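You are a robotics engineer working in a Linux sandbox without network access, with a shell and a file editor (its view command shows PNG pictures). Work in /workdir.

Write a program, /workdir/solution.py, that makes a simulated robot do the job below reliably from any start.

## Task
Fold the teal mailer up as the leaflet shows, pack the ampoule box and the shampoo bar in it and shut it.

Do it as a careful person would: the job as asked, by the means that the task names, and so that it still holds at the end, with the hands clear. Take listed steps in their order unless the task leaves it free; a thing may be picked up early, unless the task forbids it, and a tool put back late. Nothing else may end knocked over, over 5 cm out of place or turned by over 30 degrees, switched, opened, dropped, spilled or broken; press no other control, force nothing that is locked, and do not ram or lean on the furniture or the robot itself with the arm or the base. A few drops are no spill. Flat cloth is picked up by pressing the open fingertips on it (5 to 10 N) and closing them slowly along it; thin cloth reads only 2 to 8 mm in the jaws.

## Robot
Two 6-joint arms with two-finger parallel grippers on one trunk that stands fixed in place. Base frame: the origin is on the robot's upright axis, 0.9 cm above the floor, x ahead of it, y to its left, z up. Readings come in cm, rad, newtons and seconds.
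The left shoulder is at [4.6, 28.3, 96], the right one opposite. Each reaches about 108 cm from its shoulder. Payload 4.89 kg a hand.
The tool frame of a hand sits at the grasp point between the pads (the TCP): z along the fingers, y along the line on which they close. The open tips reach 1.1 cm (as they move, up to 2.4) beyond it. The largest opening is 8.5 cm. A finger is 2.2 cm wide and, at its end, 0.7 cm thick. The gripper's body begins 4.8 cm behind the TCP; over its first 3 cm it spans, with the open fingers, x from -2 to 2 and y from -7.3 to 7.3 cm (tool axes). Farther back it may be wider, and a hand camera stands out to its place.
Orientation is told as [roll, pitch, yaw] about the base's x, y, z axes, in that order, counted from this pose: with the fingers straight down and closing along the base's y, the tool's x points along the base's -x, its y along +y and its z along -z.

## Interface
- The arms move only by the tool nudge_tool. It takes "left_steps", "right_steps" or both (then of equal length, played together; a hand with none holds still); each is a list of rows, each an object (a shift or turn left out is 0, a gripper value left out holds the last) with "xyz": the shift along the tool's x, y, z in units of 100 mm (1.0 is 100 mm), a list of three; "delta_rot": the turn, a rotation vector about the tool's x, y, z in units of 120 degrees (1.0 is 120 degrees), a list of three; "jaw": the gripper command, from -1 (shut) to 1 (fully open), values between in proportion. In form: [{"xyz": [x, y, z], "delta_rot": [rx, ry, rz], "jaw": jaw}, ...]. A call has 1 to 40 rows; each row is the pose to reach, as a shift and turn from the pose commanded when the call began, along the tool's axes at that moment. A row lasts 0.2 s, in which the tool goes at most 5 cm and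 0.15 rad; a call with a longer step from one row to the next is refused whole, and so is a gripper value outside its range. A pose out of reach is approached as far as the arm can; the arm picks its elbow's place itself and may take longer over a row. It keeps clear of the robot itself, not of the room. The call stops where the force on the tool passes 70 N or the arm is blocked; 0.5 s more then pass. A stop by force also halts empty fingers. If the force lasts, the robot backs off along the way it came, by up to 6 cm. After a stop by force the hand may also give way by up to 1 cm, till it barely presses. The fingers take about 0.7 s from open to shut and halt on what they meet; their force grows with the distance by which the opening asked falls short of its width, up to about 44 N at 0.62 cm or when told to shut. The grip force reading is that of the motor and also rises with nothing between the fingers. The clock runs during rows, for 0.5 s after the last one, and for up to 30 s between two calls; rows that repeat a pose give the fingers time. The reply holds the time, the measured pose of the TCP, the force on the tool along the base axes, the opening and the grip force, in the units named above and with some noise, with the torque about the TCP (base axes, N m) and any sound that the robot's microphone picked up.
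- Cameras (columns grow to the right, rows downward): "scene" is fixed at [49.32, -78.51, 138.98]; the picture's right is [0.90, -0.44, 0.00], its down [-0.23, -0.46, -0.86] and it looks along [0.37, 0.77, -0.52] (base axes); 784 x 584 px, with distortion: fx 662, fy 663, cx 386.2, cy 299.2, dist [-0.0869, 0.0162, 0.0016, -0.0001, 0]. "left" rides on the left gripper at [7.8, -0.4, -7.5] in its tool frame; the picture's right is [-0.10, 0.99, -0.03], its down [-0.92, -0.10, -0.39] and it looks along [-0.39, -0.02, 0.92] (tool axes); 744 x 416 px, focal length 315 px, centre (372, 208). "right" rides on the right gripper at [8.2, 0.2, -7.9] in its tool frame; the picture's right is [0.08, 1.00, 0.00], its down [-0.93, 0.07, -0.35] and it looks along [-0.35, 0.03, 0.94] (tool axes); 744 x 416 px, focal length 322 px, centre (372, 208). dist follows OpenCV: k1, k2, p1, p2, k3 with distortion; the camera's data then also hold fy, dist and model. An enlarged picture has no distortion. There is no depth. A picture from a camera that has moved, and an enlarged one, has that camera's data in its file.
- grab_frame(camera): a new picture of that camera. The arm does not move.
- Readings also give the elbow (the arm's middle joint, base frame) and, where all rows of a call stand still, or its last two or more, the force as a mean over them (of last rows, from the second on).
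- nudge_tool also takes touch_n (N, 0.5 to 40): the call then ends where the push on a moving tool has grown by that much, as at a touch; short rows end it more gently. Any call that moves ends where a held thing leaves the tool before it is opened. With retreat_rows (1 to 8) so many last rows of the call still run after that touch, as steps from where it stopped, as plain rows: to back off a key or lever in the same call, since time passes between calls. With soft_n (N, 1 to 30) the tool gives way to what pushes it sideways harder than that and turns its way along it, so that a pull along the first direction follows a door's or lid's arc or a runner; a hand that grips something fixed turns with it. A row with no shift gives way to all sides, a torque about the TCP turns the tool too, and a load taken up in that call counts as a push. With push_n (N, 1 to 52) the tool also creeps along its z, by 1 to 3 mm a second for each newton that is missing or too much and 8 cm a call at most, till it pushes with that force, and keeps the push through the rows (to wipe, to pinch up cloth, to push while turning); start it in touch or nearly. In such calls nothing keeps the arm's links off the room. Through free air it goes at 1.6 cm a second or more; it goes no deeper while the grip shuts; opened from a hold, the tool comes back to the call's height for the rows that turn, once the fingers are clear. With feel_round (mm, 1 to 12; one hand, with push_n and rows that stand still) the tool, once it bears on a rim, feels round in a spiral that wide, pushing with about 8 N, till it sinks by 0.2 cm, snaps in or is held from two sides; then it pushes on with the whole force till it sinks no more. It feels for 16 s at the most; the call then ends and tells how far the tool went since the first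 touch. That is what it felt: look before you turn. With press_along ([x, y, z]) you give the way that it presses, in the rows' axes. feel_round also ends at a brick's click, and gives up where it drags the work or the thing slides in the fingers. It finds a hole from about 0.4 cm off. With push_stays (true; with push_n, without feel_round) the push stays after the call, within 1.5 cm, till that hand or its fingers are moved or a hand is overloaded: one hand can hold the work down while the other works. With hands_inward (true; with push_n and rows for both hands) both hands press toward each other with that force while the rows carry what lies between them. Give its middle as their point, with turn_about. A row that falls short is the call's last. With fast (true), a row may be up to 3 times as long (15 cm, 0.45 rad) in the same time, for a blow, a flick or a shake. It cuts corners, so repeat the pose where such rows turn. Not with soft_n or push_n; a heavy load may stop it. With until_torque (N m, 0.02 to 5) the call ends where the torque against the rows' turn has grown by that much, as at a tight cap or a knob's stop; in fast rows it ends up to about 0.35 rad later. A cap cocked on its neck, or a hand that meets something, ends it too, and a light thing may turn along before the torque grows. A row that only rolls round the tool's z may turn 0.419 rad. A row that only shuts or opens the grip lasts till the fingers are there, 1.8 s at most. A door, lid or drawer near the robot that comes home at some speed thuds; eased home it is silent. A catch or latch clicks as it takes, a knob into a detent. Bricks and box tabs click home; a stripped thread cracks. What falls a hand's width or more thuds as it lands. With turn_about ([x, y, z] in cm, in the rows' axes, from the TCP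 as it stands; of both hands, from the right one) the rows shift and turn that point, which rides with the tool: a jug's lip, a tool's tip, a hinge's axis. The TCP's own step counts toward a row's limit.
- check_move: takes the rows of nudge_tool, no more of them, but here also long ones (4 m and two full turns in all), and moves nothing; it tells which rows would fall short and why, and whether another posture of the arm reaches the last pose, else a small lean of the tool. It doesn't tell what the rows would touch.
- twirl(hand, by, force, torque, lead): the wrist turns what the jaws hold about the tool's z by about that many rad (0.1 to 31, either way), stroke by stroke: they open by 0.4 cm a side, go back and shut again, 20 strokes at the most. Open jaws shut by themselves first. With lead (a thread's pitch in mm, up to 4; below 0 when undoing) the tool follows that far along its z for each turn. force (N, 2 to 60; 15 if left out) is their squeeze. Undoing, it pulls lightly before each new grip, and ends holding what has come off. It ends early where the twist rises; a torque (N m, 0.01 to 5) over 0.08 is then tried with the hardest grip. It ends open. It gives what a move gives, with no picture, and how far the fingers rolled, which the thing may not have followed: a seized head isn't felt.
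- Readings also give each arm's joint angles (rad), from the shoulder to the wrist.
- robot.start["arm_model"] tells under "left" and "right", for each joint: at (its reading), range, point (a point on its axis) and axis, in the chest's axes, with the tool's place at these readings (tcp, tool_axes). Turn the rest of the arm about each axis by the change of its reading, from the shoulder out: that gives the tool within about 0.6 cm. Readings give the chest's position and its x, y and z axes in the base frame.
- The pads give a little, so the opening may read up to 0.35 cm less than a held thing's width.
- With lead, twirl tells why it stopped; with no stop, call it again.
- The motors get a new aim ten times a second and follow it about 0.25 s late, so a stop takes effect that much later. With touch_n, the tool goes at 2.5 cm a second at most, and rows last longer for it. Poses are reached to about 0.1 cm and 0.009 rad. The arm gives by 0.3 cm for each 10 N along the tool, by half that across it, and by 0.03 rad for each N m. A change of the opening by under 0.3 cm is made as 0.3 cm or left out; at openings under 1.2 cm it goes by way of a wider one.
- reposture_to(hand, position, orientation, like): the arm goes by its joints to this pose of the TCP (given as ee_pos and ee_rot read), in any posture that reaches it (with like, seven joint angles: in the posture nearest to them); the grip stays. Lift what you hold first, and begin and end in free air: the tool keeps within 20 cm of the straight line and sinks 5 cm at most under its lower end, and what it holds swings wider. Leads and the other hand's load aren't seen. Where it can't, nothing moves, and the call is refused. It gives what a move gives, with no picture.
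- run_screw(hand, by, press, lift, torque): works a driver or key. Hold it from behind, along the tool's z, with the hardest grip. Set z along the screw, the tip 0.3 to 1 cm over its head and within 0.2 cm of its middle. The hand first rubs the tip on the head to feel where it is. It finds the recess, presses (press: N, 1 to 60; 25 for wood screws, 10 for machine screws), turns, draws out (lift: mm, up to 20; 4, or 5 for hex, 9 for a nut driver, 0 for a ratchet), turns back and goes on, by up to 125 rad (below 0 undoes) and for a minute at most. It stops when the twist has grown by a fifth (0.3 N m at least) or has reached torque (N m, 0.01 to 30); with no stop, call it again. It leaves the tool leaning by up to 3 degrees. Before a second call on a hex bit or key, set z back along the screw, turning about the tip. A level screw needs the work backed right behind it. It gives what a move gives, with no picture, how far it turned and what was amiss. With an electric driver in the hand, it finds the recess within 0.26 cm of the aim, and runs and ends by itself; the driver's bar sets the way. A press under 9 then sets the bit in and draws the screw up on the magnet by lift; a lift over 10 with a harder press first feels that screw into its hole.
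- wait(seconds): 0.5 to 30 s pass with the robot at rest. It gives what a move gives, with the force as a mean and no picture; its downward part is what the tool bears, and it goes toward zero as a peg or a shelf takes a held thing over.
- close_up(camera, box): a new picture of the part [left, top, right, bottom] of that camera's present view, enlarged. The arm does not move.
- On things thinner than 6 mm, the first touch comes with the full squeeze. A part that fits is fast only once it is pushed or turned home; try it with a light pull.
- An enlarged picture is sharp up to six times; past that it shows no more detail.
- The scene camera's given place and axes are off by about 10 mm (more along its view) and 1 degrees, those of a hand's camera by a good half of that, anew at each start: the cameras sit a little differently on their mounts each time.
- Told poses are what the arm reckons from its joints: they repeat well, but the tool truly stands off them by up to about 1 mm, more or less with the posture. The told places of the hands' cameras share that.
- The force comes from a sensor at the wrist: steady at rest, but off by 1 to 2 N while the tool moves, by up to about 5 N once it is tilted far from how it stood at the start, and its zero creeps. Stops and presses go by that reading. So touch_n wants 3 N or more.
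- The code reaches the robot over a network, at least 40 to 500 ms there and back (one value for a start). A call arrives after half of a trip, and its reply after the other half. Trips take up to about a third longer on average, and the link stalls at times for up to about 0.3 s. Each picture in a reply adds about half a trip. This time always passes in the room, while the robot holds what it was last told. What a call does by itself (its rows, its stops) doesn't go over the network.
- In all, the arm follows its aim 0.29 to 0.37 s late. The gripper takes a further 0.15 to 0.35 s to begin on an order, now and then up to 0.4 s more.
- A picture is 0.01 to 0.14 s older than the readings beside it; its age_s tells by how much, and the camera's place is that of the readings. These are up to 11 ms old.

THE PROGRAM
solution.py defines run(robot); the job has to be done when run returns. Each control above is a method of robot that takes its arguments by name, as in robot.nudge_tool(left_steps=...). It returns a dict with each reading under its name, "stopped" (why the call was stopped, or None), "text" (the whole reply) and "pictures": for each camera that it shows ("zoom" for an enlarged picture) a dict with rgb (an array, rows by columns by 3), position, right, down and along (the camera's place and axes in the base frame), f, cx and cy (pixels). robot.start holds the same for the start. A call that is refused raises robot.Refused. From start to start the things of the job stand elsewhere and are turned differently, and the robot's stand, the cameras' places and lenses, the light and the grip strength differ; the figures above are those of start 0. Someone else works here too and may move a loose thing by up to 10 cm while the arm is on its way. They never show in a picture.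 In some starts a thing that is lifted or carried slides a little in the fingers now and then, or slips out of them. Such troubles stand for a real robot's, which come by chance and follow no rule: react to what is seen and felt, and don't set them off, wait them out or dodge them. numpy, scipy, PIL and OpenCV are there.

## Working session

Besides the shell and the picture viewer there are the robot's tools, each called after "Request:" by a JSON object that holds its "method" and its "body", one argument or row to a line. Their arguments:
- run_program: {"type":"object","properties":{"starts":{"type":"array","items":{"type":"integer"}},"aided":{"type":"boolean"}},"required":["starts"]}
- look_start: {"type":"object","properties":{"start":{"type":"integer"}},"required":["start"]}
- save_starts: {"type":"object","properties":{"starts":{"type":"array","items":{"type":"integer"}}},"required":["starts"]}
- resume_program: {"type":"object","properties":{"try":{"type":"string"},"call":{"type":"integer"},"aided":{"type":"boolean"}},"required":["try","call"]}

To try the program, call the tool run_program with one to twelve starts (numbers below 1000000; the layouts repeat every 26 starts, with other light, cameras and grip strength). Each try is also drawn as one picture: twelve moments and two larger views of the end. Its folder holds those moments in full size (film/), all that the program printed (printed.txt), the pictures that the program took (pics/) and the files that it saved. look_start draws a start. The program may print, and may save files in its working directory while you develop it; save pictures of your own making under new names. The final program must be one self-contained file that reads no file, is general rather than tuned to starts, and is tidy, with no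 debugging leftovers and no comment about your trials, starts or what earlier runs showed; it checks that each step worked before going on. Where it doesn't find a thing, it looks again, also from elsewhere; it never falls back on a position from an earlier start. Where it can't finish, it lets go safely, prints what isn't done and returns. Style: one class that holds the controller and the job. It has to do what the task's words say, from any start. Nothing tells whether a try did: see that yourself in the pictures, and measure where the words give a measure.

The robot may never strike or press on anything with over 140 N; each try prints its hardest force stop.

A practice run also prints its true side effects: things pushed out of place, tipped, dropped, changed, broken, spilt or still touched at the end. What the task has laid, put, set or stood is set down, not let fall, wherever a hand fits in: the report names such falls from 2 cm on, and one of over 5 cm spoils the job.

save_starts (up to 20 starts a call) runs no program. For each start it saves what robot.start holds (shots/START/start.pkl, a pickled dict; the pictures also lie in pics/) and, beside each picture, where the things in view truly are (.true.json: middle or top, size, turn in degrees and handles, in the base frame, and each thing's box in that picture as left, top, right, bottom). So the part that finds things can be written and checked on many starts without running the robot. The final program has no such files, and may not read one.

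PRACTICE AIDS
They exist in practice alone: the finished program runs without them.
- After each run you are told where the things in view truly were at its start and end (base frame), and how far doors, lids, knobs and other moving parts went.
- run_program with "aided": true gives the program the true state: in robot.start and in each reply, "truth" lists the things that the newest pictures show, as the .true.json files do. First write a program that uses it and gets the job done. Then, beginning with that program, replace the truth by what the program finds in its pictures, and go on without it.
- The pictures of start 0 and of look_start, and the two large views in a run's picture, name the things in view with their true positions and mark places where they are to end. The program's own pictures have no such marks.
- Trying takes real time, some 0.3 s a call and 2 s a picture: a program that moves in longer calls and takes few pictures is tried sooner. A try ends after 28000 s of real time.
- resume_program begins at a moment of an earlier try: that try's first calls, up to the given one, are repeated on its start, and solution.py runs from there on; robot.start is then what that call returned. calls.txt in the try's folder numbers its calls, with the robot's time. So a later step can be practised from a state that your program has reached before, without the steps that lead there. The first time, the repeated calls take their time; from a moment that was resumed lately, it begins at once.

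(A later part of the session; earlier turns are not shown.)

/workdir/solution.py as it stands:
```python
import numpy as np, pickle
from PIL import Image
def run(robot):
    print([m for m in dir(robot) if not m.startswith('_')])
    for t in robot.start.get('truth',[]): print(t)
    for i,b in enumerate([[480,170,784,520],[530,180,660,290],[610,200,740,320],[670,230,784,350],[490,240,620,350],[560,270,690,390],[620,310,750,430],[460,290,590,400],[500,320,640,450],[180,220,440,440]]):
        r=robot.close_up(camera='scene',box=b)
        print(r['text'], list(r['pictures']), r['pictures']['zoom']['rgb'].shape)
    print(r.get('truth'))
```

Request:
{"method": "run_program", "body": {
  "starts": [4],
  "aided": true
}}

```text
start 4: the program ran to its end; ended at 1 s after 10 calls; force stops 0; side effects: none; picture: runs/003_start4/film.png
truly, at the start (base frame, cm): teal mailer middle [74.2, 13.7, 78.0], turned -92.0 degrees; ampoule box middle [93.2, -12.1, 79.6], turned -48.0 degrees; teal mailer inside top [74.6, 13.6, 78.1], turned -92.0 degrees; shampoo bar middle [78.0, -14.4, 79.6], turned -22.0 degrees; teal mailer left front ear middle [66.1, 25.2, 78.0], turned to -0.0 degrees (shut 90.0, open 0.0); teal mailer left wall top middle [74.9, 29.8, 78.0], turned to 0.0 degrees (shut 90.0, open 0.0); teal mailer left inner wall middle [75.1, 33.4, 78.0], turned to 0.0 degrees (shut 90.0, open 0.0); teal mailer left outer wall middle [74.7, 26.1, 78.0], turned to -0.0 degrees (shut 90.0, open 0.0); teal mailer front wall middle [65.5, 14.0, 78.0], turned to 0.0 degrees (shut 90.0, open 0.0); teal mailer left back ear middle [83.3, 24.5, 78.0], turned to 0.0 degrees (shut 90.0, open 0.0); teal mailer back wall middle [82.9, 13.3, 78.0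], turned to -0.0 degrees (shut 90.0, open 0.0); teal mailer left lid wing middle [91.9, 23.3, 78.0], turned to 0.0 degrees (shut 90.0, open 0.0); teal mailer right front ear middle [65.1, 2.8, 78.0], turned to -0.0 degrees (shut 90.0, open 0.0); teal mailer right outer wall middle [73.7, 1.2, 78.0], turned to -0.0 degrees (shut 90.0, open 0.0); teal mailer lid middle [91.5, 12.9, 78.0], turned to -0.0 degrees (shut 90.0, open 0.0); teal mailer right back ear middle [82.3, 2.1, 78.0], turned to 0.0 degrees (shut 90.0, open 0.0)
truly, at the end (base frame, cm): teal mailer middle [74.2, 13.7, 78.0], turned -92.0 degrees; ampoule box middle [93.2, -12.1, 79.6], turned -48.0 degrees; teal mailer inside top [74.6, 13.6, 78.1], turned -92.0 degrees; shampoo bar middle [78.0, -14.4, 79.6], turned -22.0 degrees; teal mailer left front ear middle [66.1, 25.2, 78.0], turned to -0.0 degrees (shut 90.0, open 0.0); teal mailer left wall top middle [74.9, 29.8, 78.0], turned to 0.0 degrees (shut 90.0, open 0.0); teal mailer left inner wall middle [75.1, 33.4, 78.0], turned to 0.0 degrees (shut 90.0, open 0.0); teal mailer left outer wall middle [74.7, 26.1, 78.0], turned to -0.0 degrees (shut 90.0, open 0.0); teal mailer front wall middle [65.5, 14.0, 78.0], turned to 0.0 degrees (shut 90.0, open 0.0); teal mailer left back ear middle [83.3, 24.5, 78.0], turned to 0.0 degrees (shut 90.0, open 0.0); teal mailer back wall middle [82.9, 13.3, 78.0], turned to -0.0 degrees (shut 90.0, open 0.0); teal mailer left lid wing middle [91.9, 23.3, 78.0], turned to 0.0 degrees (shut 90.0, open 0.0); teal mailer right front ear middle [65.1, 2.8, 78.0], turned to -0.0 degrees (shut 90.0, open 0.0); teal mailer right outer wall middle [73.7, 1.2, 78.0], turned to -0.0 degrees (shut 90.0, open 0.0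); teal mailer lid middle [91.5, 12.9, 78.0], turned to -0.0 degrees (shut 90.0, open 0.0); teal mailer right back ear middle [82.3, 2.1, 78.0], turned to 0.0 degrees (shut 90.0, open 0.0)
truly, parts that move: teal mailer left front ear turns from 90 (shut) to 0 (open) degrees: -0 at the start, -0 to -0 on the way, -0 at the end; teal mailer left wall top turns from 90 (shut) to 0 (open) degrees: 0 at the start, 0 to 0 on the way, 0 at the end; teal mailer left inner wall turns from 90 (shut) to 0 (open) degrees: 0 at the start, 0 to 0 on the way, 0 at the end; teal mailer left outer wall turns from 90 (shut) to 0 (open) degrees: -0 at the start, -0 to -0 on the way, -0 at the end; teal mailer front wall turns from 90 (shut) to 0 (open) degrees: 0 at the start, 0 to 0 on the way, 0 at the end; teal mailer left back ear turns from 90 (shut) to 0 (open) degrees: 0 at the start, 0 to 0 on the way, 0 at the end; teal mailer back wall turns from 90 (shut) to 0 (open) degrees: -0 at the start, -0 to -0 on the way, -0 at the end; teal mailer left lid wing turns from 90 (shut) to 0 (open) degrees: 0 at the start, 0 to 0 on the way, 0 at the end
}, {'name': 'shampoo bar', 'centre': [78.0, -14.4, 79.6], 'size': [8.7, 4.7, 2.1], 'yaw': -22.0, 'tilt': 0, 'foot_top_z': [78.6, 80.7]}, {'name': 'teal mailer left front ear', 'centre': [66.1, 25.2, 78.0], 'handles': [[66.5, 27.0, 78.0]], 'moves': 'turns', 'axis': [1.0, -0.04, 0.0], 'pivot': [65.8, 22.8, 78.0], 'now': -0.0, 'shut_open': [90.0, 0.0]}, {'name': 'teal mailer left wall top', 'centre': [74.9, 29.8, 78.0], 'moves': 'turns', 'axis': [1.0, -0.04, 0.0], 'pivot': [74.9, 29.4, 78.0], 'now': 0.0, 'shut_open': [90.0, 0.0]}, {'name': 'teal mailer left inner wall', 'centre': [75.1, 33.4, 78.0], 'handles': [[75.2, 35.9, 78.0]], 'moves':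 'turns', 'axis': [1.0, -0.04, 0.0], 'pivot': [74.9, 30.1, 78.0], 'now': 0.0, 'shut_open': [90.0, 0.0]}, {'name': 'teal mailer left outer wall', 'centre': [74.7, 26.1, 78.0], 'moves': 'turns', 'axis': [1.0, -0.04, 0.0], 'pivot': [74.6, 22.8, 78.0], 'now': -0.0, 'shut_open': [90.0, 0.0]}, {'name': 'teal mailer front wall', 'centre': [65.5, 14.0, 78.0], 'moves': 'turns', 'axis': [0.04, 1.0, 0.0], 'pivot': [68.8, 13.9, 78.0], 'now': 0.0, 'shut_open': [90.0, 0.0]}, {'name': 'teal mailer left back ear', 'centre': [83.3, 24.5, 78.0], 'handles': [[83.0, 26.3, 78.0]], 'moves': 'turns', 'axis': [1.0, -0.04, 0.0], 'pivot': [83.4, 22.1, 78.0], 'now': 0.0, 'shut_open': [90.0, 0.0]}, {'name': 'teal mailer back wall', 'centre': [82.9, 13.3, 78.0], 'moves': 'turns', 'axis': [-0.04, -1.0, 0.0], 'pivot': [79.6, 13.4, 78.0], 'now': -0.0, 'shut_open': [90.0, 0.0]}, {'name': 'teal mailer left lid wing', 'centre': [91.9, 23.3, 78.0], 'handles': [[93.0, 25.8, 78.0]], 'moves': 'turns', 'axis': [1.0, -0.04, 0.0], 'pivot': [91.7, 20.9, 78.0], 'now': 0.0, 'shut_open': [90.0, 0.0]}, {'name': 'teal mailer right front ear', 'centre': [65.1, 2.8, 78.0], 'handles': [[65.4, 1.0, 78.0]], 'moves': 'turns', 'axis': [-1.0, 0.04, 0.0], 'pivot': [65.0, 5.2, 78.0], 'now': -0.0, 'shut_open': [90.0, 0.0]}, {'name': 'teal mailer right outer wall', 'centre': [73.7, 1.2, 78.0], 'moves': 'turns', 'axis': [-1.0, 0.04, 0.0], 'pivot': [73.8, 4.5, 78.0], 'now': -0.0, 'shut_open': [90.0, 0.0]}, {'name': 'teal mailer lid', 'centre': [91.5, 12.9, 78.0], 'moves': 'turns', 'axis': [-0.04, -1.0, 0.0], 'pivot': [86.3, 13.1, 78.0], 'now': -0.0, 'shut_open': [90.0, 0.0]}, {'name': 'teal mailer right back ear', 'centre': [82.3, 2.1, 78.0], 'handles': [[81.9, 0.3, 78.0]], 'moves': 'turns', 'axis': [-1.0, 0.04, 0.0], 'pivot': [82.6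, 4.5, 78.0], 'now': 0.0, 'shut_open': [90.0, 0.0]}]
```

```bash
cd /workdir; ls -R runs/003_start4; head -c 3000 runs/003_start4/printed.txt | head -1; cat runs/003_start4/calls.txt; grep -v "^{\|^\[" runs/003_start4/printed.txt | head -30
```

```text
runs/003_start4:
calls.txt
film
film.png
pics
printed.txt
solution.py

runs/003_start4/film:
00_0s.png
01_0s.png
02_0s.png
03_0s.png
04_0s.png
05_0s.png
06_1s.png
07_1s.png
08_1s.png
09_1s.png
10_1s.png
11_1s.png

runs/003_start4/pics:
000_left.json
000_left.png
000_right.json
000_right.png
000_scene.json
000_scene.png
001_zoom.json
001_zoom.png
002_zoom.json
002_zoom.png
003_zoom.json
003_zoom.png
004_zoom.json
004_zoom.png
005_zoom.json
005_zoom.png
006_zoom.json
006_zoom.png
007_zoom.json
007_zoom.png
008_zoom.json
008_zoom.png
009_zoom.json
009_zoom.png
010_zoom.json
010_zoom.png
['Refused', 'start']
1 0.1 s close_up
2 0.2 s close_up
3 0.3 s close_up
4 0.4 s close_up
5 0.6 s close_up
6 0.7 s close_up
7 0.8 s close_up
8 0.9 s close_up
9 1.0 s close_up
10 1.1 s close_up
1.63 times; it has an f, cx and cy of its own ['zoom'] (585, 784, 3)
5.24 times; it has an f, cx and cy of its own ['zoom'] (585, 784, 3)
4.78 times; it has an f, cx and cy of its own ['zoom'] (585, 784, 3)
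4.76 times; it has an f, cx and cy of its own ['zoom'] (585, 784, 3)
5.27 times; it has an f, cx and cy of its own ['zoom'] (585, 784, 3)
4.80 times; it has an f, cx and cy of its own ['zoom'] (585, 784, 3)
4.76 times; it has an f, cx and cy of its own ['zoom'] (585, 784, 3)
5.27 times; it has an f, cx and cy of its own ['zoom'] (585, 784, 3)
4.43 times; it has an f, cx and cy of its own ['zoom'] (585, 784, 3)
2.64 times; it has an f, cx and cy of its own ['zoom'] (585, 784, 3)
```

```bash
cd /workdir; cat > mont.py <<'E'
import sys
from PIL import Image, ImageDraw
def mont(out,files,cols=3,w=600):
    ims=[Image.open(f).convert('RGB') for f in files]
    ims=[i.resize((w,int(i.height*w/i.width)),Image.LANCZOS) for i in ims]
    rows=[ims[i:i+cols] for i in range(0,len(ims),cols)]
    W=Image.new('RGB',(w*cols,sum(max(i.height for i in r) for r in rows)))
    y=0;k=0
    for r in rows:
        for j,i in enumerate(r):
            W.paste(i,(j*w,y)); ImageDraw.Draw(W).text((j*w+4,y+4),files[k].split('/')[-1],fill=(255,255,0));k+=1
        y+=max(i.height for i in r)
    W.save(out)
if __name__=='__main__':
    mont('view/m.png',sys.argv[3:],int(sys.argv[1]),int(sys.argv[2]))
E
python3 mont.py 3 650 runs/003_start4/pics/00[1-9]_zoom.png
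```

```text
(no output)
```

View /workdir/view/m.png

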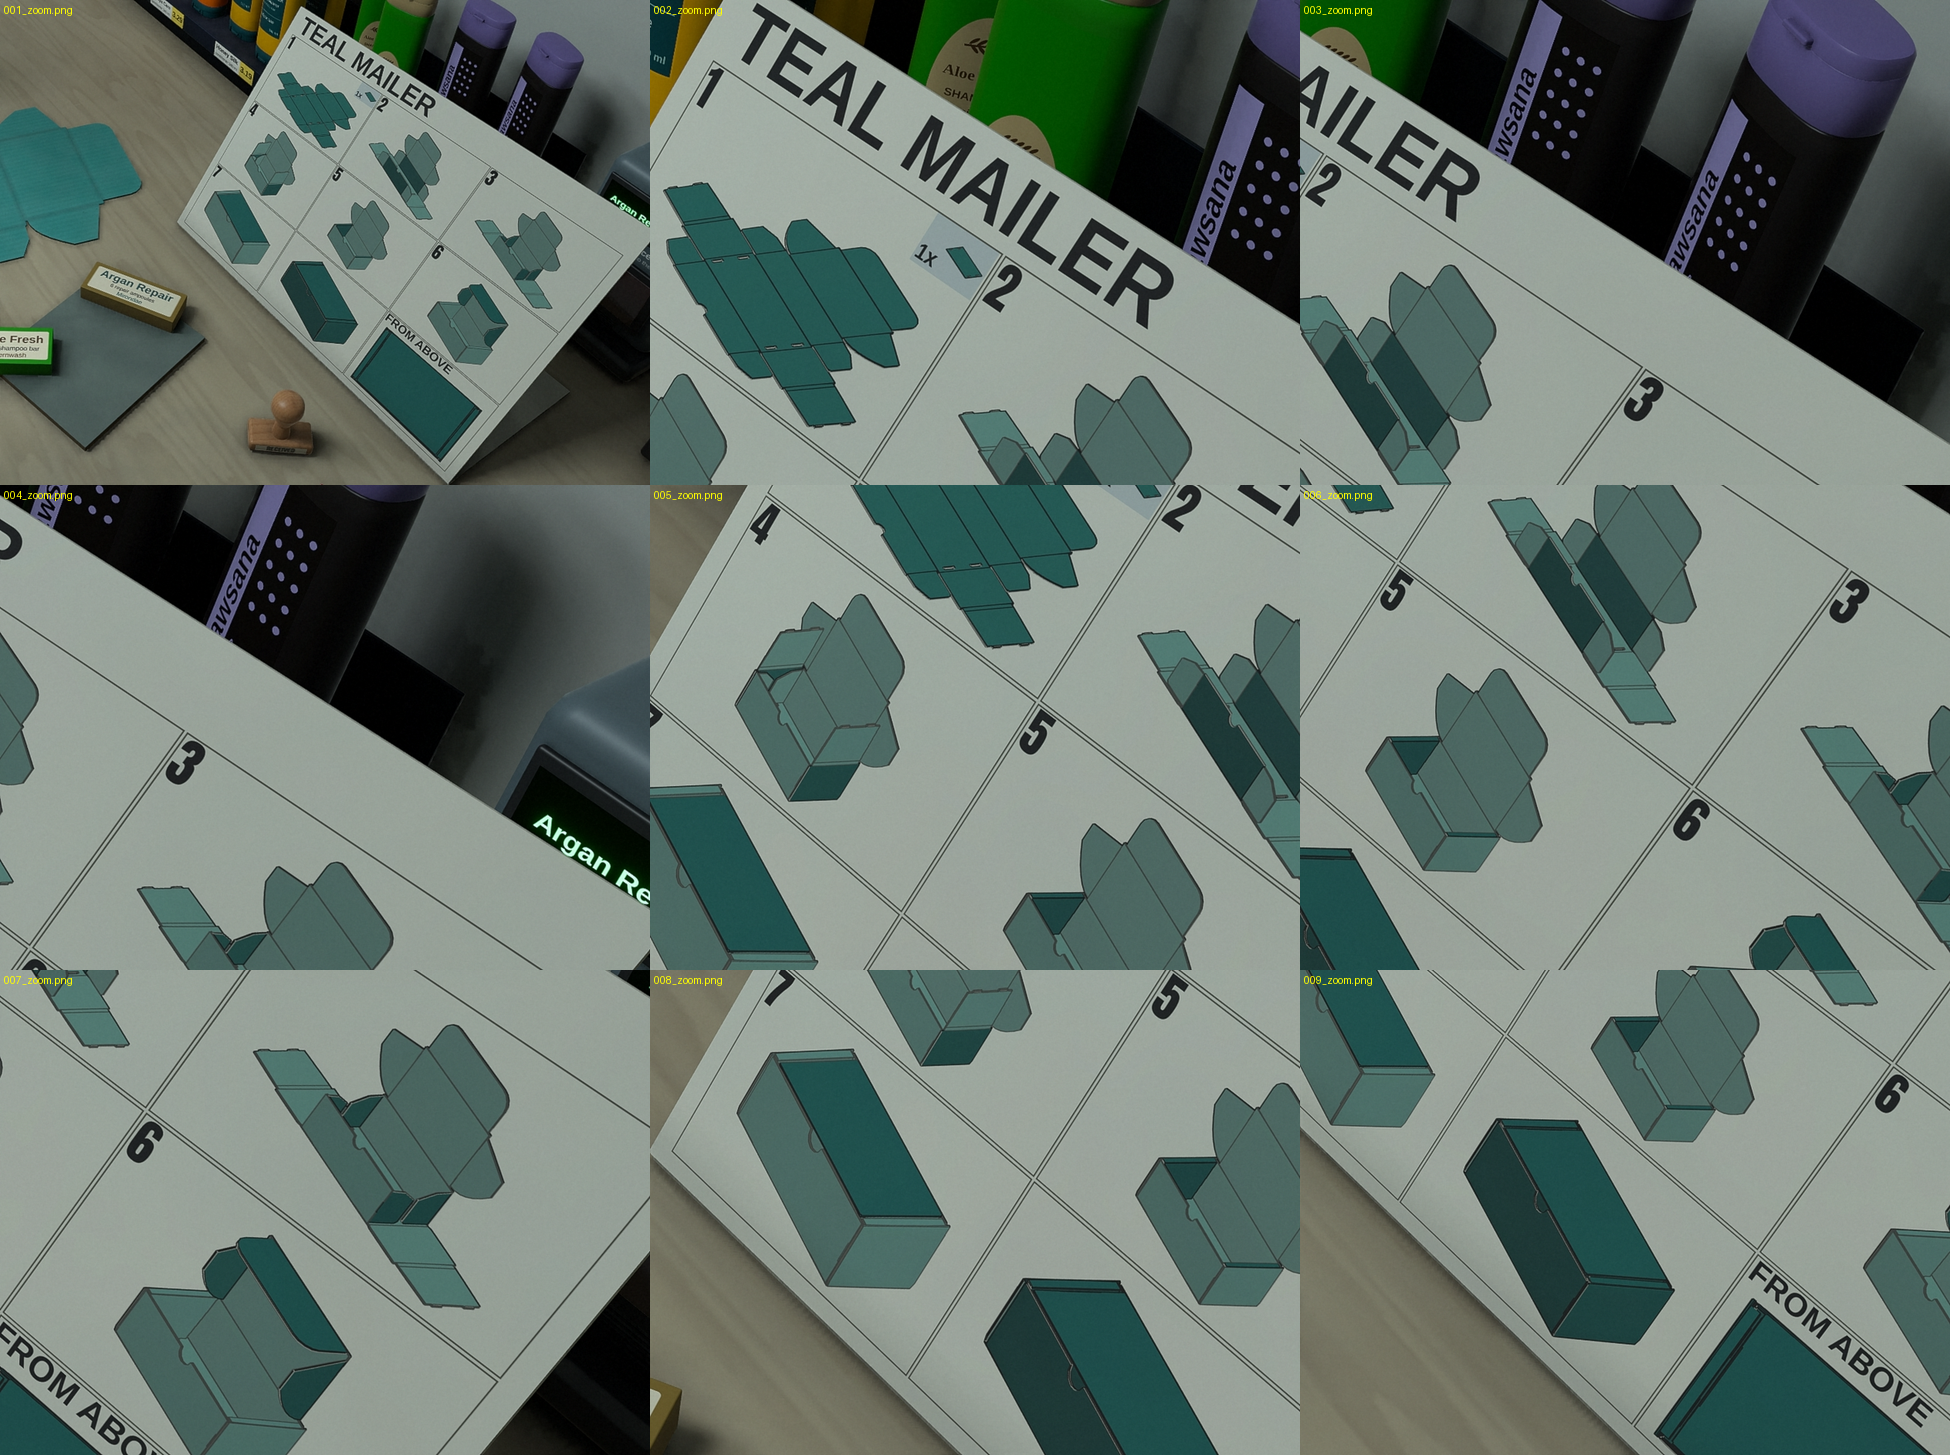

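View /workdir/runs/003_start4/pics/010_zoom.png

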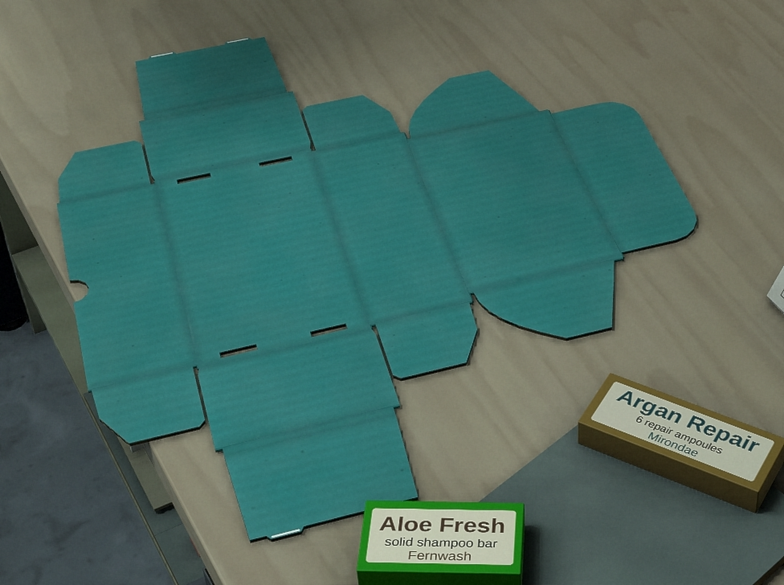

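View /workdir/view/m1.png

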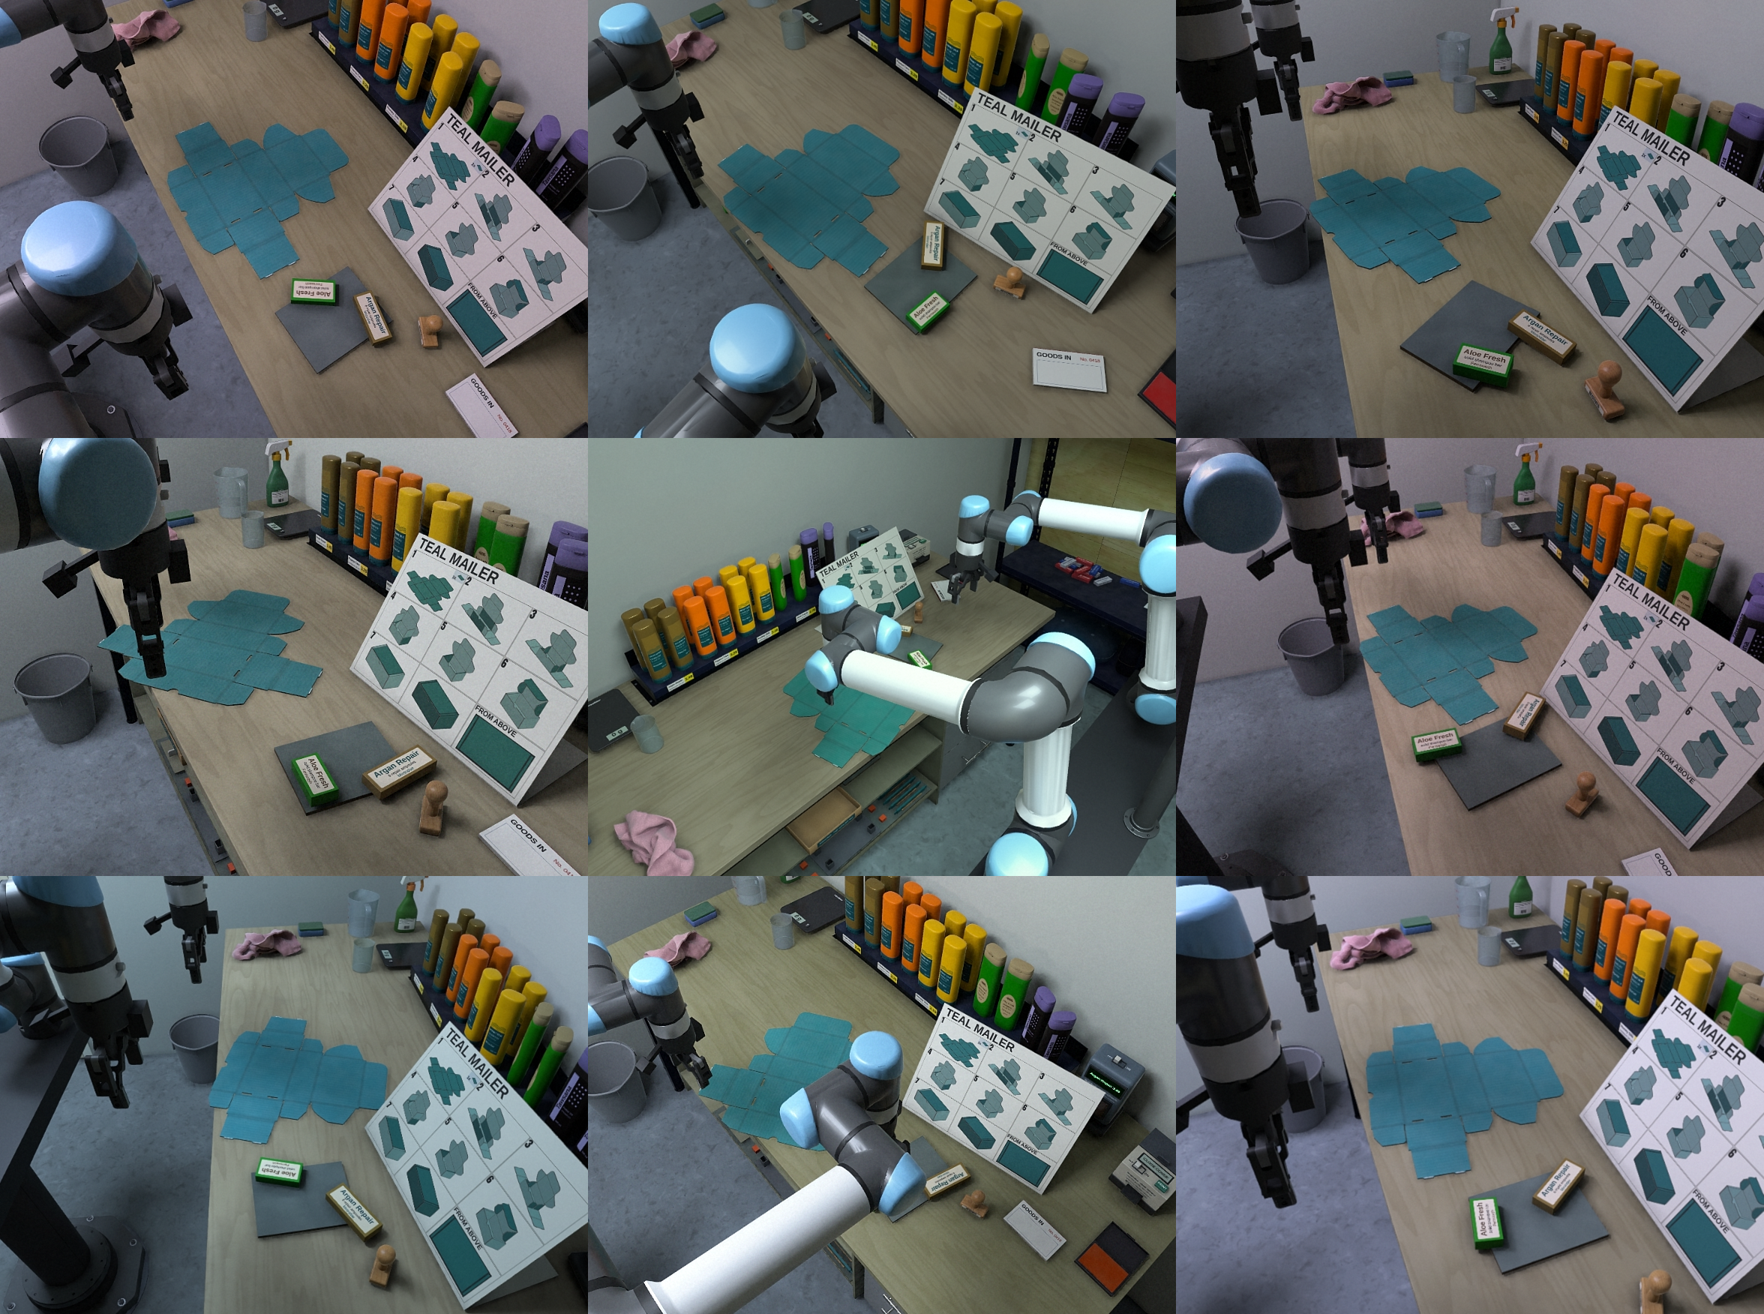

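```bash
cd /workdir; cat > lib0.py <<'E'
import numpy as np, pickle, time, json
from scipy.spatial.transform import Rotation as Rot
R0=np.diag([-1.,1.,-1.])
def unit(v): v=np.asarray(v,float); return v/np.linalg.norm(v)
def rot(axis,deg): return Rot.from_rotvec(unit(axis)*np.radians(deg)).as_matrix()
def frame(z,y=None,x=None):
    z=unit(z)
    if y is not None:
        y=np.asarray(y,float); y=unit(y-z*(y@z)); x=np.cross(y,z)
    else:
        x=np.asarray(x,float); x=unit(x-z*(x@z)); y=np.cross(z,x)
    return np.column_stack([x,y,z])
class Bot:
    def __init__(s,robot):
        s.r=robot; s.last=robot.start; s.cmd={h:s.meas(h) for h in('left','right')}
        s.T={}; s.upd(robot.start)
    def upd(s,r):
        s.fresh=[t['name'].replace('teal mailer ','') for t in r.get('truth',[])]
        for t in r.get('truth',[]): s.T[t['name'].replace('teal mailer ','')]=t
    def meas(s,h):
        return np.array(s.last[h+'_ee_pos']), Rot.from_euler('xyz',s.last[h+'_ee_rot']).as_matrix()@R0
    def path(s,h,poses,v=3.0,w=0.12,jaw=None,hold=0,**kw):
        p0,Ra=s.cmd[h]; pts=[]
        for p,R in poses:
            p=np.asarray(p,float); R=Ra if R is None else R
            rv=Rot.from_matrix(Ra.T@R).as_rotvec()
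            n=max(1,int(np.ceil(max(np.linalg.norm(p-p0)/v,np.linalg.norm(rv)/w))))
            for i in range(1,n+1): pts.append((p0+(p-p0)*i/n,Ra@Rot.from_rotvec(rv*i/n).as_matrix()))
            p0,Ra=p,R
        pts+=[(p0,Ra)]*hold
        for k in range(0,len(pts),40):
            pc,Rc=s.cmd[h]; rows=[]
            for p,R in pts[k:k+40]:
                row={'xyz':(Rc.T@(p-pc)/10).tolist(),'delta_rot':(Rot.from_matrix(Rc.T@R).as_rotvec()/np.radians(120)).tolist()}
                if jaw is not None: row['jaw']=float(np.clip(jaw/8.5*2-1,-1,1))
                rows.append(row)
            r=s.r.nudge_tool(**{h+'_steps':rows},**kw); s.last=r; s.upd(r)
            s.cmd[h]=pts[k:k+40][-1]
            if r['stopped']:
                print('STOP',r['stopped']); s.cmd[h]=s.meas(h); break
        return r
    def go(s,h,p,R=None,**kw): return s.path(h,[(p,R)],**kw)
    def grip(s,h,o): return s.path(h,[],jaw=o,hold=2)
    def see(s,c='scene'):
        r=s.r.grab_frame(camera=c); s.upd(r); return r['pictures'][c]
    def proj(s,cam,P):
        d=np.asarray(P,float)-cam['position']; z=d@np.array(cam['along'])
        return np.array([cam['cx']+cam['f']*(d@np.array(cam['right']))/z,cam['cy']+cam['f']*(d@np.array(cam['down']))/z]),z
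    def zoom(s,P,size=20):
        cam=s.scam if hasattr(s,'scam') else s.r.start['pictures'].get('scene')
        if cam is None: cam=s.see()
        s.scam=cam
        (u,v),z=s.proj(cam,P); k=cam['f']*size/z/2
        u=np.clip(u,k,784-k); v=np.clip(v,.75*k,584-.75*k)
        r=s.r.close_up(camera='scene',box=[int(max(0,u-k)),int(max(0,v-.75*k)),int(min(784,u+k)),int(min(584,v+.75*k))]); s.upd(r); return r['pictures']['zoom']
    def state(s,tag='',h='left'):
        m=s.T['teal mailer']
        ab=lambda n:''.join(w[0] for w in n.split())
        print(tag,'t',s.last['time'],'F',s.last[h+'_force'],'M',s.last[h+'_moment'],'o',s.last[h+'_opening'],'|',m['centre'],m['yaw'],m['tilt'],'' if 'teal mailer' in s.fresh else '(old)',' '.join(f"{ab(n)}={s.T[n]['now']:.0f}" for n in sorted(s.fresh) if 'now' in s.T[n]))
E
cat lib0.py > solution.py; cat >> solution.py <<'E'
def run(robot):
    b=Bot(robot)
    cam=robot.start['pictures']['scene']
    C=np.array(cam['position']); al=np.array(cam['along']); dn=np.array(cam['down']); rt=np.array(cam['right'])
    P=np.array([62,0,108.])
    view=unit(P-C)
    z=unit(np.array([0,0,-1])-view*(view@[0,0,-1]))
    t=time.time()
    r=b.go('right',[45,-45,115])
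    print(r['text'],list(r),list(r['pictures']),len(r.get('truth',[])),time.time()-t)
    for R in (frame(z,x=view),frame(z,y=view)):
        t=time.time()
        r=b.go('left',P,R); print(time.time()-t,r['time'],b.meas('left')[0]-P)
        for o in (8.5,3,0):
            r=b.grip('left',o); print(r['left_opening'],r['time'])
            b.zoom(P-z*5,26)
        b.zoom(P-z*13,50)
    b.see('left')
E
```

```text
(no output)
```

Request:
{"method": "run_program", "body": {
  "starts": [4],
  "aided": true
}}

```text
start 4: the program ran to its end; ended at 21 s after 18 calls; force stops 0; side effects: none; picture: runs/004_start4/film.png
truly, at the start (base frame, cm): teal mailer middle [74.2, 13.7, 78.0], turned -92.0 degrees; ampoule box middle [93.2, -12.1, 79.6], turned -48.0 degrees; teal mailer inside top [74.6, 13.6, 78.1], turned -92.0 degrees; shampoo bar middle [78.0, -14.4, 79.6], turned -22.0 degrees; teal mailer left front ear middle [66.1, 25.2, 78.0], turned to -0.0 degrees (shut 90.0, open 0.0); teal mailer left wall top middle [74.9, 29.8, 78.0], turned to 0.0 degrees (shut 90.0, open 0.0); teal mailer left inner wall middle [75.1, 33.4, 78.0], turned to 0.0 degrees (shut 90.0, open 0.0); teal mailer left outer wall middle [74.7, 26.1, 78.0], turned to -0.0 degrees (shut 90.0, open 0.0); teal mailer front wall middle [65.5, 14.0, 78.0], turned to 0.0 degrees (shut 90.0, open 0.0); teal mailer left back ear middle [83.3, 24.5, 78.0], turned to 0.0 degrees (shut 90.0, open 0.0); teal mailer back wall middle [82.9, 13.3, 78.0], turned to -0.0 degrees (shut 90.0, open 0.0); teal mailer left lid wing middle [91.9, 23.3, 78.0], turned to 0.0 degrees (shut 90.0, open 0.0); teal mailer right front ear middle [65.1, 2.8, 78.0], turned to -0.0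 degrees (shut 90.0, open 0.0); teal mailer right outer wall middle [73.7, 1.2, 78.0], turned to -0.0 degrees (shut 90.0, open 0.0); teal mailer lid middle [91.5, 12.9, 78.0], turned to -0.0 degrees (shut 90.0, open 0.0); teal mailer right back ear middle [82.3, 2.1, 78.0], turned to 0.0 degrees (shut 90.0, open 0.0)
truly, at the end (base frame, cm): teal mailer middle [74.2, 13.7, 78.0], turned -92.0 degrees; ampoule box middle [93.2, -12.1, 79.6], turned -48.0 degrees; teal mailer inside top [74.6, 13.6, 78.1], turned -92.0 degrees; shampoo bar middle [78.0, -14.4, 79.6], turned -22.0 degrees; teal mailer right front ear middle [65.1, 2.8, 78.0], turned to -0.0 degrees (shut 90.0, open 0.0); teal mailer right outer wall middle [73.7, 1.2, 78.0], turned to -0.0 degrees (shut 90.0, open 0.0); teal mailer right wall top middle [73.5, -2.5, 78.0], turned to 0.0 degrees (shut 90.0, open 0.0); teal mailer right inner wall middle [73.3, -6.1, 78.0], turned to 0.0 degrees (shut 90.0, open 0.0); teal mailer front wall middle [65.5, 14.0, 78.0], turned to 0.0 degrees (shut 90.0, open 0.0); teal mailer right back ear middle [82.3, 2.1, 78.0], turned to 0.0 degrees (shut 90.0, open 0.0); teal mailer back wall middle [82.9, 13.3, 78.0], turned to -0.0 degrees (shut 90.0, open 0.0); teal mailer left front ear middle [66.1, 25.2, 78.0], turned to -0.0 degrees (shut 90.0, open 0.0); teal mailer left outer wall middle [74.7, 26.1, 78.0], turned to -0.0 degrees (shut 90.0, open 0.0); teal mailer right lid wing middle [91.0, 2.5, 78.0], turned to 0.0 degrees (shut 90.0, open 0.0); kit board middle [87.0, -16.7, 78.2], turned -65.0 degrees; teal mailer lid middle [91.5, 12.9, 78.0], turned to -0.0 degrees (shut 90.0, open 0.0)
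truly, parts that move: teal mailer left front ear turns from 90 (shut) to 0 (open) degrees: -0 at the start, -0 to -0 on the way, -0 at the end; teal mailer left wall top turns from 90 (shut) to 0 (open) degrees: 0 at the start, 0 to 0 on the way, 0 at the end; teal mailer left inner wall turns from 90 (shut) to 0 (open) degrees: 0 at the start, 0 to 0 on the way, 0 at the end; teal mailer left outer wall turns from 90 (shut) to 0 (open) degrees: -0 at the start, -0 to -0 on the way, -0 at the end; teal mailer front wall turns from 90 (shut) to 0 (open) degrees: 0 at the start, 0 to 0 on the way, 0 at the end; teal mailer left back ear turns from 90 (shut) to 0 (open) degrees: 0 at the start, 0 to 0 on the way, 0 at the end; teal mailer back wall turns from 90 (shut) to 0 (open) degrees: -0 at the start, -0 to -0 on the way, -0 at the end; teal mailer left lid wing turns from 90 (shut) to 0 (open) degrees: 0 at the start, 0 to 0 on the way, 0 at the end
time: 2.4
left_ee_pos: [65.88, 31.37, 101.39]
left_ee_rot: [0.0, 0.0, 0.0]
left_force: [0.1, 0.0, 0.2]
left_moment: [-0.01, 0.01, -0.01]
left_opening: 8.53
left_grasp_force: 0.0
left_joint angles: [-0.047, 0.281, 0.0, 1.581, 1.861, 1.571, -0.047]
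left_elbow: [17.83, 41.88, 136.81]
right_ee_pos: [45.01, -44.98, 115.0]
right_ee_rot: [0.002, 0.0, 0.0]
right_force: [-0.1, -0.3, -0.3]
right_moment: [0.04, -0.01, 0.01]
right_opening: 8.53
right_grasp_force: 0.0
right_joint angles: [-0.426, -0.295, 0.0, 1.801, 1.506, 1.569, -0.428]
right_elbow: [-5.0, -36.32, 136.69]
right joints allow a turn about the tool's z of: [3.491, -2.618]
chest position: [-0.0, -0.0, 96.02]
chest axes: [[1.0, -0.0001, 0.0], [0.0001, 1.0, 0.0], [0.0, 0.0, 1.0]] ['stopped', 'text', 'time', 'left_ee_pos', 'left_ee_rot', 'left_force', 'left_moment', 'left_opening', 'left_grasp_force', 'left_joint angles', 'left_elbow', 'right_ee_pos', 'right_ee_rot', 'right_force', 'right_moment', 'right_opening', 'right_grasp_force', 'right_joint angles', 'right_elbow', "right joints allow a turn about the tool's z of", 'chest position', 'chest axes', 'truth', 'pictures'] [] 16 1.8191874027252197
2.7850191593170166 5.9 [ 0.04 -0.02  0.02]
8.53 7.1
3.0 9.0
0.0 10.9
3.1273269653320312 14.7 [-0.02  0.02  0.01]
8.53 16.9
3.05 18.8
0.0 20.5
```

```bash
cd /workdir; ls runs/004_start4/pics/*.png; python3 mont.py 4 480 runs/004_start4/pics/*_zoom.png
```

```text
runs/004_start4/pics/000_left.png
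runs/004_start4/pics/000_right.png
runs/004_start4/pics/000_scene.png
runs/004_start4/pics/005_zoom.png
runs/004_start4/pics/007_zoom.png
runs/004_start4/pics/009_zoom.png
runs/004_start4/pics/011_zoom.png
runs/004_start4/pics/015_zoom.png
runs/004_start4/pics/017_zoom.png
runs/004_start4/pics/019_zoom.png
runs/004_start4/pics/020_zoom.png
runs/004_start4/pics/021_left.png
```

View /workdir/view/m.png

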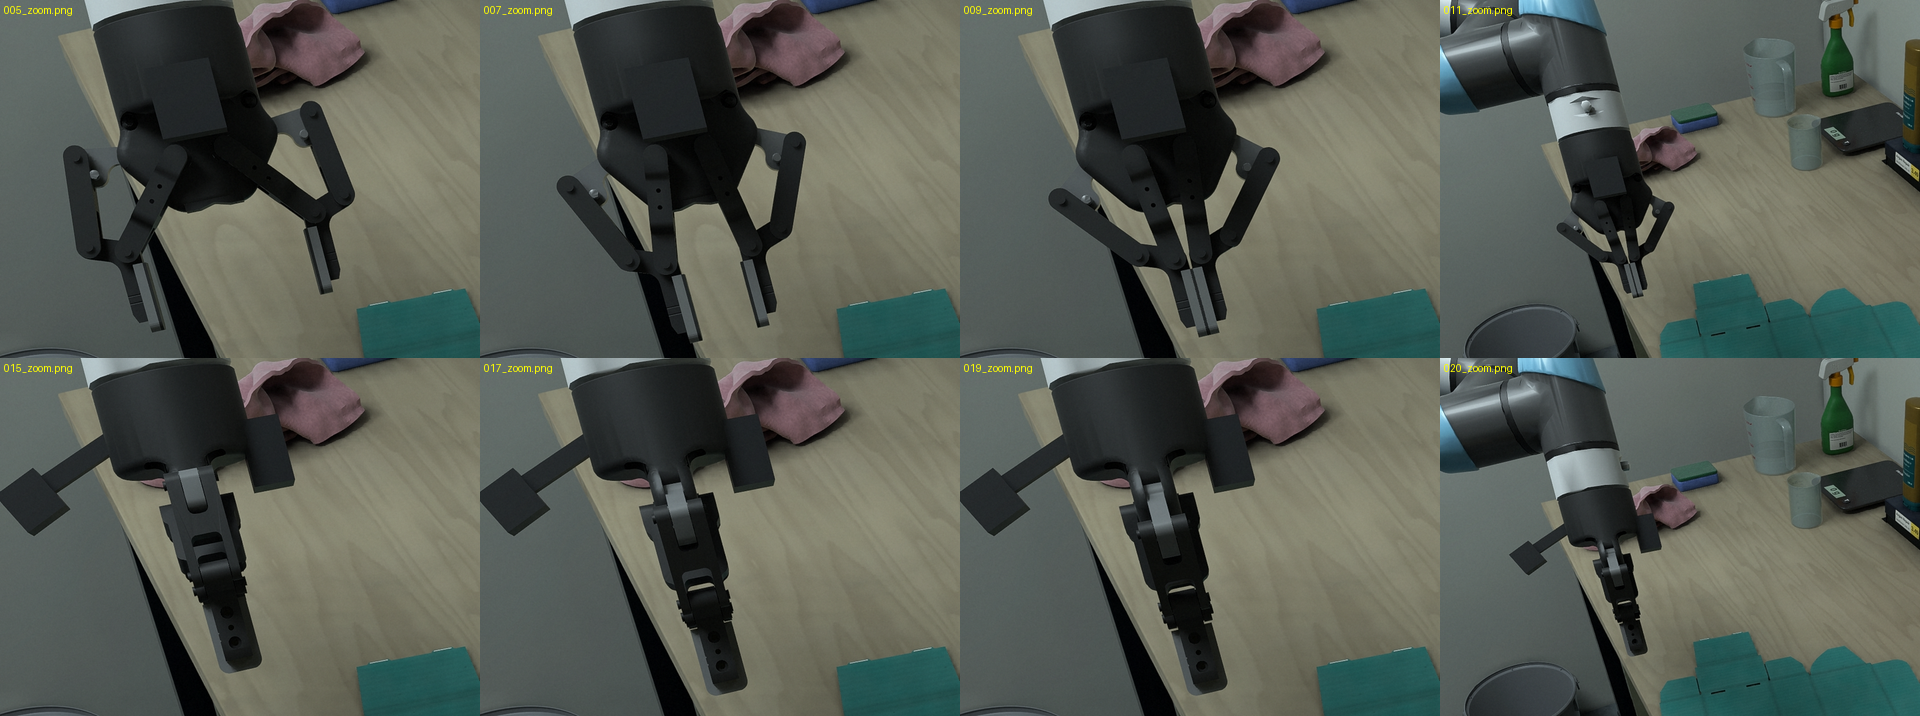

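```bash
cd /workdir; cat > tools.py <<'E'
import numpy as np, cv2, json, pickle, glob
from PIL import Image
def loadpic(path):
    c=json.load(open(path.replace('.png','.json'))); c['rgb']=np.array(Image.open(path).convert('RGB')); return c
def project(c,P):
    d=np.asarray(P,float)-np.array(c['position']); z=d@np.array(c['along'])
    x=d@np.array(c['right'])/z; y=d@np.array(c['down'])/z
    if c.get('dist') is not None:
        k1,k2,p1,p2,k3=c['dist']; r2=x*x+y*y; g=1+k1*r2+k2*r2**2+k3*r2**3
        x,y=x*g+2*p1*x*y+p2*(r2+2*x*x), y*g+p1*(r2+2*y*y)+2*p2*x*y
    return np.stack([c['cx']+c['f']*x,c['cy']+c.get('fy',c['f'])*y],-1)
def rectify(c,o,th,xr=(-20,35),yr=(-30,30),s=20):
    X=np.array([np.cos(th),np.sin(th),0]);Y=np.array([-np.sin(th),np.cos(th),0])
    xs=np.arange(xr[1],xr[0],-1/s); ys=np.arange(yr[1],yr[0],-1/s)
    P=np.array(o)+xs[:,None,None]*X+ys[None,:,None]*Y
    uv=(project(c,P)-.5).astype(np.float32)
    return cv2.remap(c['rgb'],uv[...,0],uv[...,1],cv2.INTER_LINEAR)
def truth(s):
    d={}
    for c in ['scene','left','right']:
        for t in json.load(open(f'shots/{s}/pics/000_{c}.true.json'))['things']: d[t['name'].replace('teal mailer ','')]=t
    return d
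def start(s): return pickle.load(open(f'shots/{s}/start.pkl','rb'))
def lastrun(): return sorted(glob.glob('runs/*'))[-1]
E
python3 -c "
from tools import *
ims=[]
for s in range(26):
    d=truth(s); p=start(s); m=d['teal mailer']
    c=np.array(m['centre']); f=d['front wall']
    lo=d['left outer wall']; lt=d['left wall top']
    th=np.radians(m['yaw']+90)
    print(s,m['size'],'H',round(np.linalg.norm(np.subtract(lt['pivot'],lo['pivot'])),1),d['inside']['size'],[ (k,p['pictures'][k]['f'],p['pictures'][k].get('model'),p['pictures'][k]['rgb'].shape[:2]) for k in p['pictures']],p['left_ee_pos'],p['right_ee_pos'])
    im=rectify(p['pictures']['scene'],c,th,(-22,45),(-50,45),4)
    im=cv2.putText(im.copy(),str(s),(5,20),0,.7,(255,255,0),2)
    ims.append(im)
ims+=[ims[0]*0]*4
Image.fromarray(np.vstack([np.hstack(ims[i*5:i*5+5]) for i in range(6)])).save('view/m.png')
"
```

```text
0 [19.4, 10.6, 0.3] H 7.0 [15.0, 7.9] [('scene', 662.0, 'radial', (584, 784)), ('right', 322.5, None, (416, 744)), ('left', 315.4, None, (416, 744))] [60.07, 22.88, 107.97] [53.6, -16.38, 110.5]
1 [18.3, 11.8, 0.3] H 6.7 [13.8, 9.1] [('scene', 678.7, 'radial', (584, 784)), ('right', 294.4, None, (416, 744)), ('left', 331.1, None, (416, 744))] [54.01, 14.99, 110.19] [62.22, -51.01, 106.47]
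2 [20.2, 10.7, 0.3] H 6.9 [15.8, 8.0] [('scene', 722.8, 'radial', (584, 784)), ('right', 325.6, None, (416, 744)), ('left', 345.0, None, (416, 744))] [51.94, 38.15, 109.62] [42.96, -52.94, 109.35]
3 [17.7, 11.9, 0.3] H 7.4 [13.2, 9.2] [('scene', 591.8, 'radial', (584, 784)), ('right', 346.5, None, (416, 744)), ('left', 298.0, None, (416, 744))] [54.76, 27.31, 106.31] [62.98, -24.52, 101.54]
4 [18.2, 10.8, 0.3] H 6.6 [13.8, 8.1] [('scene', 661.7, 'radial', (584, 784)), ('right', 303.1, None, (416, 744)), ('left', 357.1, None, (416, 744))] [65.88, 31.38, 101.39] [51.03, -23.22, 110.74]
5 [19.2, 11.6, 0.3] H 7.4 [14.8, 8.9] [('scene', 744.7, 'radial', (584, 784)), ('right', 291.7, None, (416, 744)), ('left', 304.6, None, (416, 744))] [53.52, 51.35, 110.45] [42.86, -50.86, 111.86]
6 [17.3, 11.3, 0.3] H 7.4 [12.8, 8.6] [('scene', 759.6, 'radial', (584, 784)), ('right', 312.7, None, (416, 744)), ('left', 310.2, None, (416, 744))] [64.83, 16.7, 101.45] [54.39, -26.22, 106.1]
7 [19.3, 11.1, 0.3] H 7.1 [14.8, 8.4] [('scene', 685.2, 'radial', (584, 784)), ('right', 312.6, None, (416, 744)), ('left', 330.5, None, (416, 744))] [61.8, 50.32, 110.41] [55.46, -8.4, 106.84]
8 [18.1, 10.7, 0.3] H 6.8 [13.6, 8.0] [('scene', 656.1, 'radial', (584, 784)), ('right', 316.9, None, (416, 744)), ('left', 333.4, None, (416, 744))] [61.36, 24.3, 106.61] [54.12, -24.79, 103.86]
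9 [17.1, 10.9, 0.3] H 7.4 [12.6, 8.2] [('scene', 630.1, 'radial', (584, 784)), ('right', 351.1, None, (416, 744)), ('left', 347.6, None, (416, 744))] [63.28, 33.82, 102.02] [51.54, -21.91, 110.6]
10 [20.4, 10.7, 0.3] H 6.6 [16.0, 8.0] [('scene', 658.4, 'radial', (584, 784)), ('right', 316.5, None, (416, 744)), ('left', 359.5, None, (416, 744))] [59.63, 42.66, 101.53] [55.09, -10.38, 100.99]
11 [19.5, 10.4, 0.3] H 6.4 [15.1, 7.7] [('scene', 694.6, 'radial', (584, 784)), ('right', 354.8, None, (416, 744)), ('left', 348.8, None, (416, 744))] [59.94, 14.89, 103.4] [52.41, -29.25, 111.65]
12 [19.4, 11.0, 0.3] H 7.3 [14.9, 8.3] [('scene', 710.9, 'radial', (584, 784)), ('right', 358.1, None, (416, 744)), ('left', 343.3, None, (416, 744))] [58.11, 55.85, 103.31] [56.02, 1.02, 108.16]
13 [17.4, 11.7, 0.3] H 6.4 [13.0, 9.1] [('scene', 715.6, 'radial', (584, 784)), ('right', 306.6, None, (416, 744)), ('left', 294.2, None, (416, 744))] [62.38, 34.48, 105.71] [61.69, -15.69, 109.68]
14 [17.6, 10.6, 0.3] H 6.9 [13.2, 7.9] [('scene', 661.4, 'radial', (584, 784)), ('right', 318.0, None, (416, 744)), ('left', 349.5, None, (416, 744))] [64.53, 22.71, 100.9] [53.46, -16.83, 110.76]
15 [20.1, 11.9, 0.3] H 6.6 [15.7, 9.2] [('scene', 592.6, 'radial', (584, 784)), ('right', 326.4, None, (416, 744)), ('left', 340.4, None, (416, 744))] [57.25, 23.35, 106.11] [52.91, -18.38, 111.61]
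16 [19.6, 11.8, 0.3] H 7.0 [15.2, 9.2] [('scene', 752.1, 'radial', (584, 784)), ('right', 330.5, None, (416, 744)), ('left', 322.4, None, (416, 744))] [55.59, 7.22, 103.89] [64.48, -37.25, 110.0]
17 [20.3, 10.7, 0.3] H 6.6 [15.8, 8.1] [('scene', 694.0, 'radial', (584, 784)), ('right', 359.4, None, (416, 744)), ('left', 362.9, None, (416, 744))] [60.18, 27.39, 100.76] [52.89, -18.56, 105.99]
18 [19.4, 11.3, 0.3] H 6.5 [14.9, 8.6] [('scene', 567.6, 'radial', (584, 784)), ('right', 305.2, None, (416, 744)), ('left', 366.8, None, (416, 744))] [50.19, 38.77, 111.29] [65.47, -16.9, 104.06]
19 [18.8, 10.9, 0.3] H 7.5 [14.4, 8.2] [('scene', 730.0, 'radial', (584, 784)), ('right', 295.5, None, (416, 744)), ('left', 290.4, None, (416, 744))] [53.92, 15.21, 101.39] [69.13, -31.49, 102.34]
20 [19.8, 10.4, 0.3] H 7.3 [15.4, 7.7] [('scene', 590.9, 'radial', (584, 784)), ('right', 309.1, None, (416, 744)), ('left', 318.9, None, (416, 744))] [58.64, 35.42, 103.36] [55.14, -9.96, 106.81]Traceback (most recent call last):
  File "<string>", line 7, in <module>
    lo=d['left outer wall']; lt=d['left wall top']
                                ~^^^^^^^^^^^^^^^^^
KeyError: 'left wall top'
```

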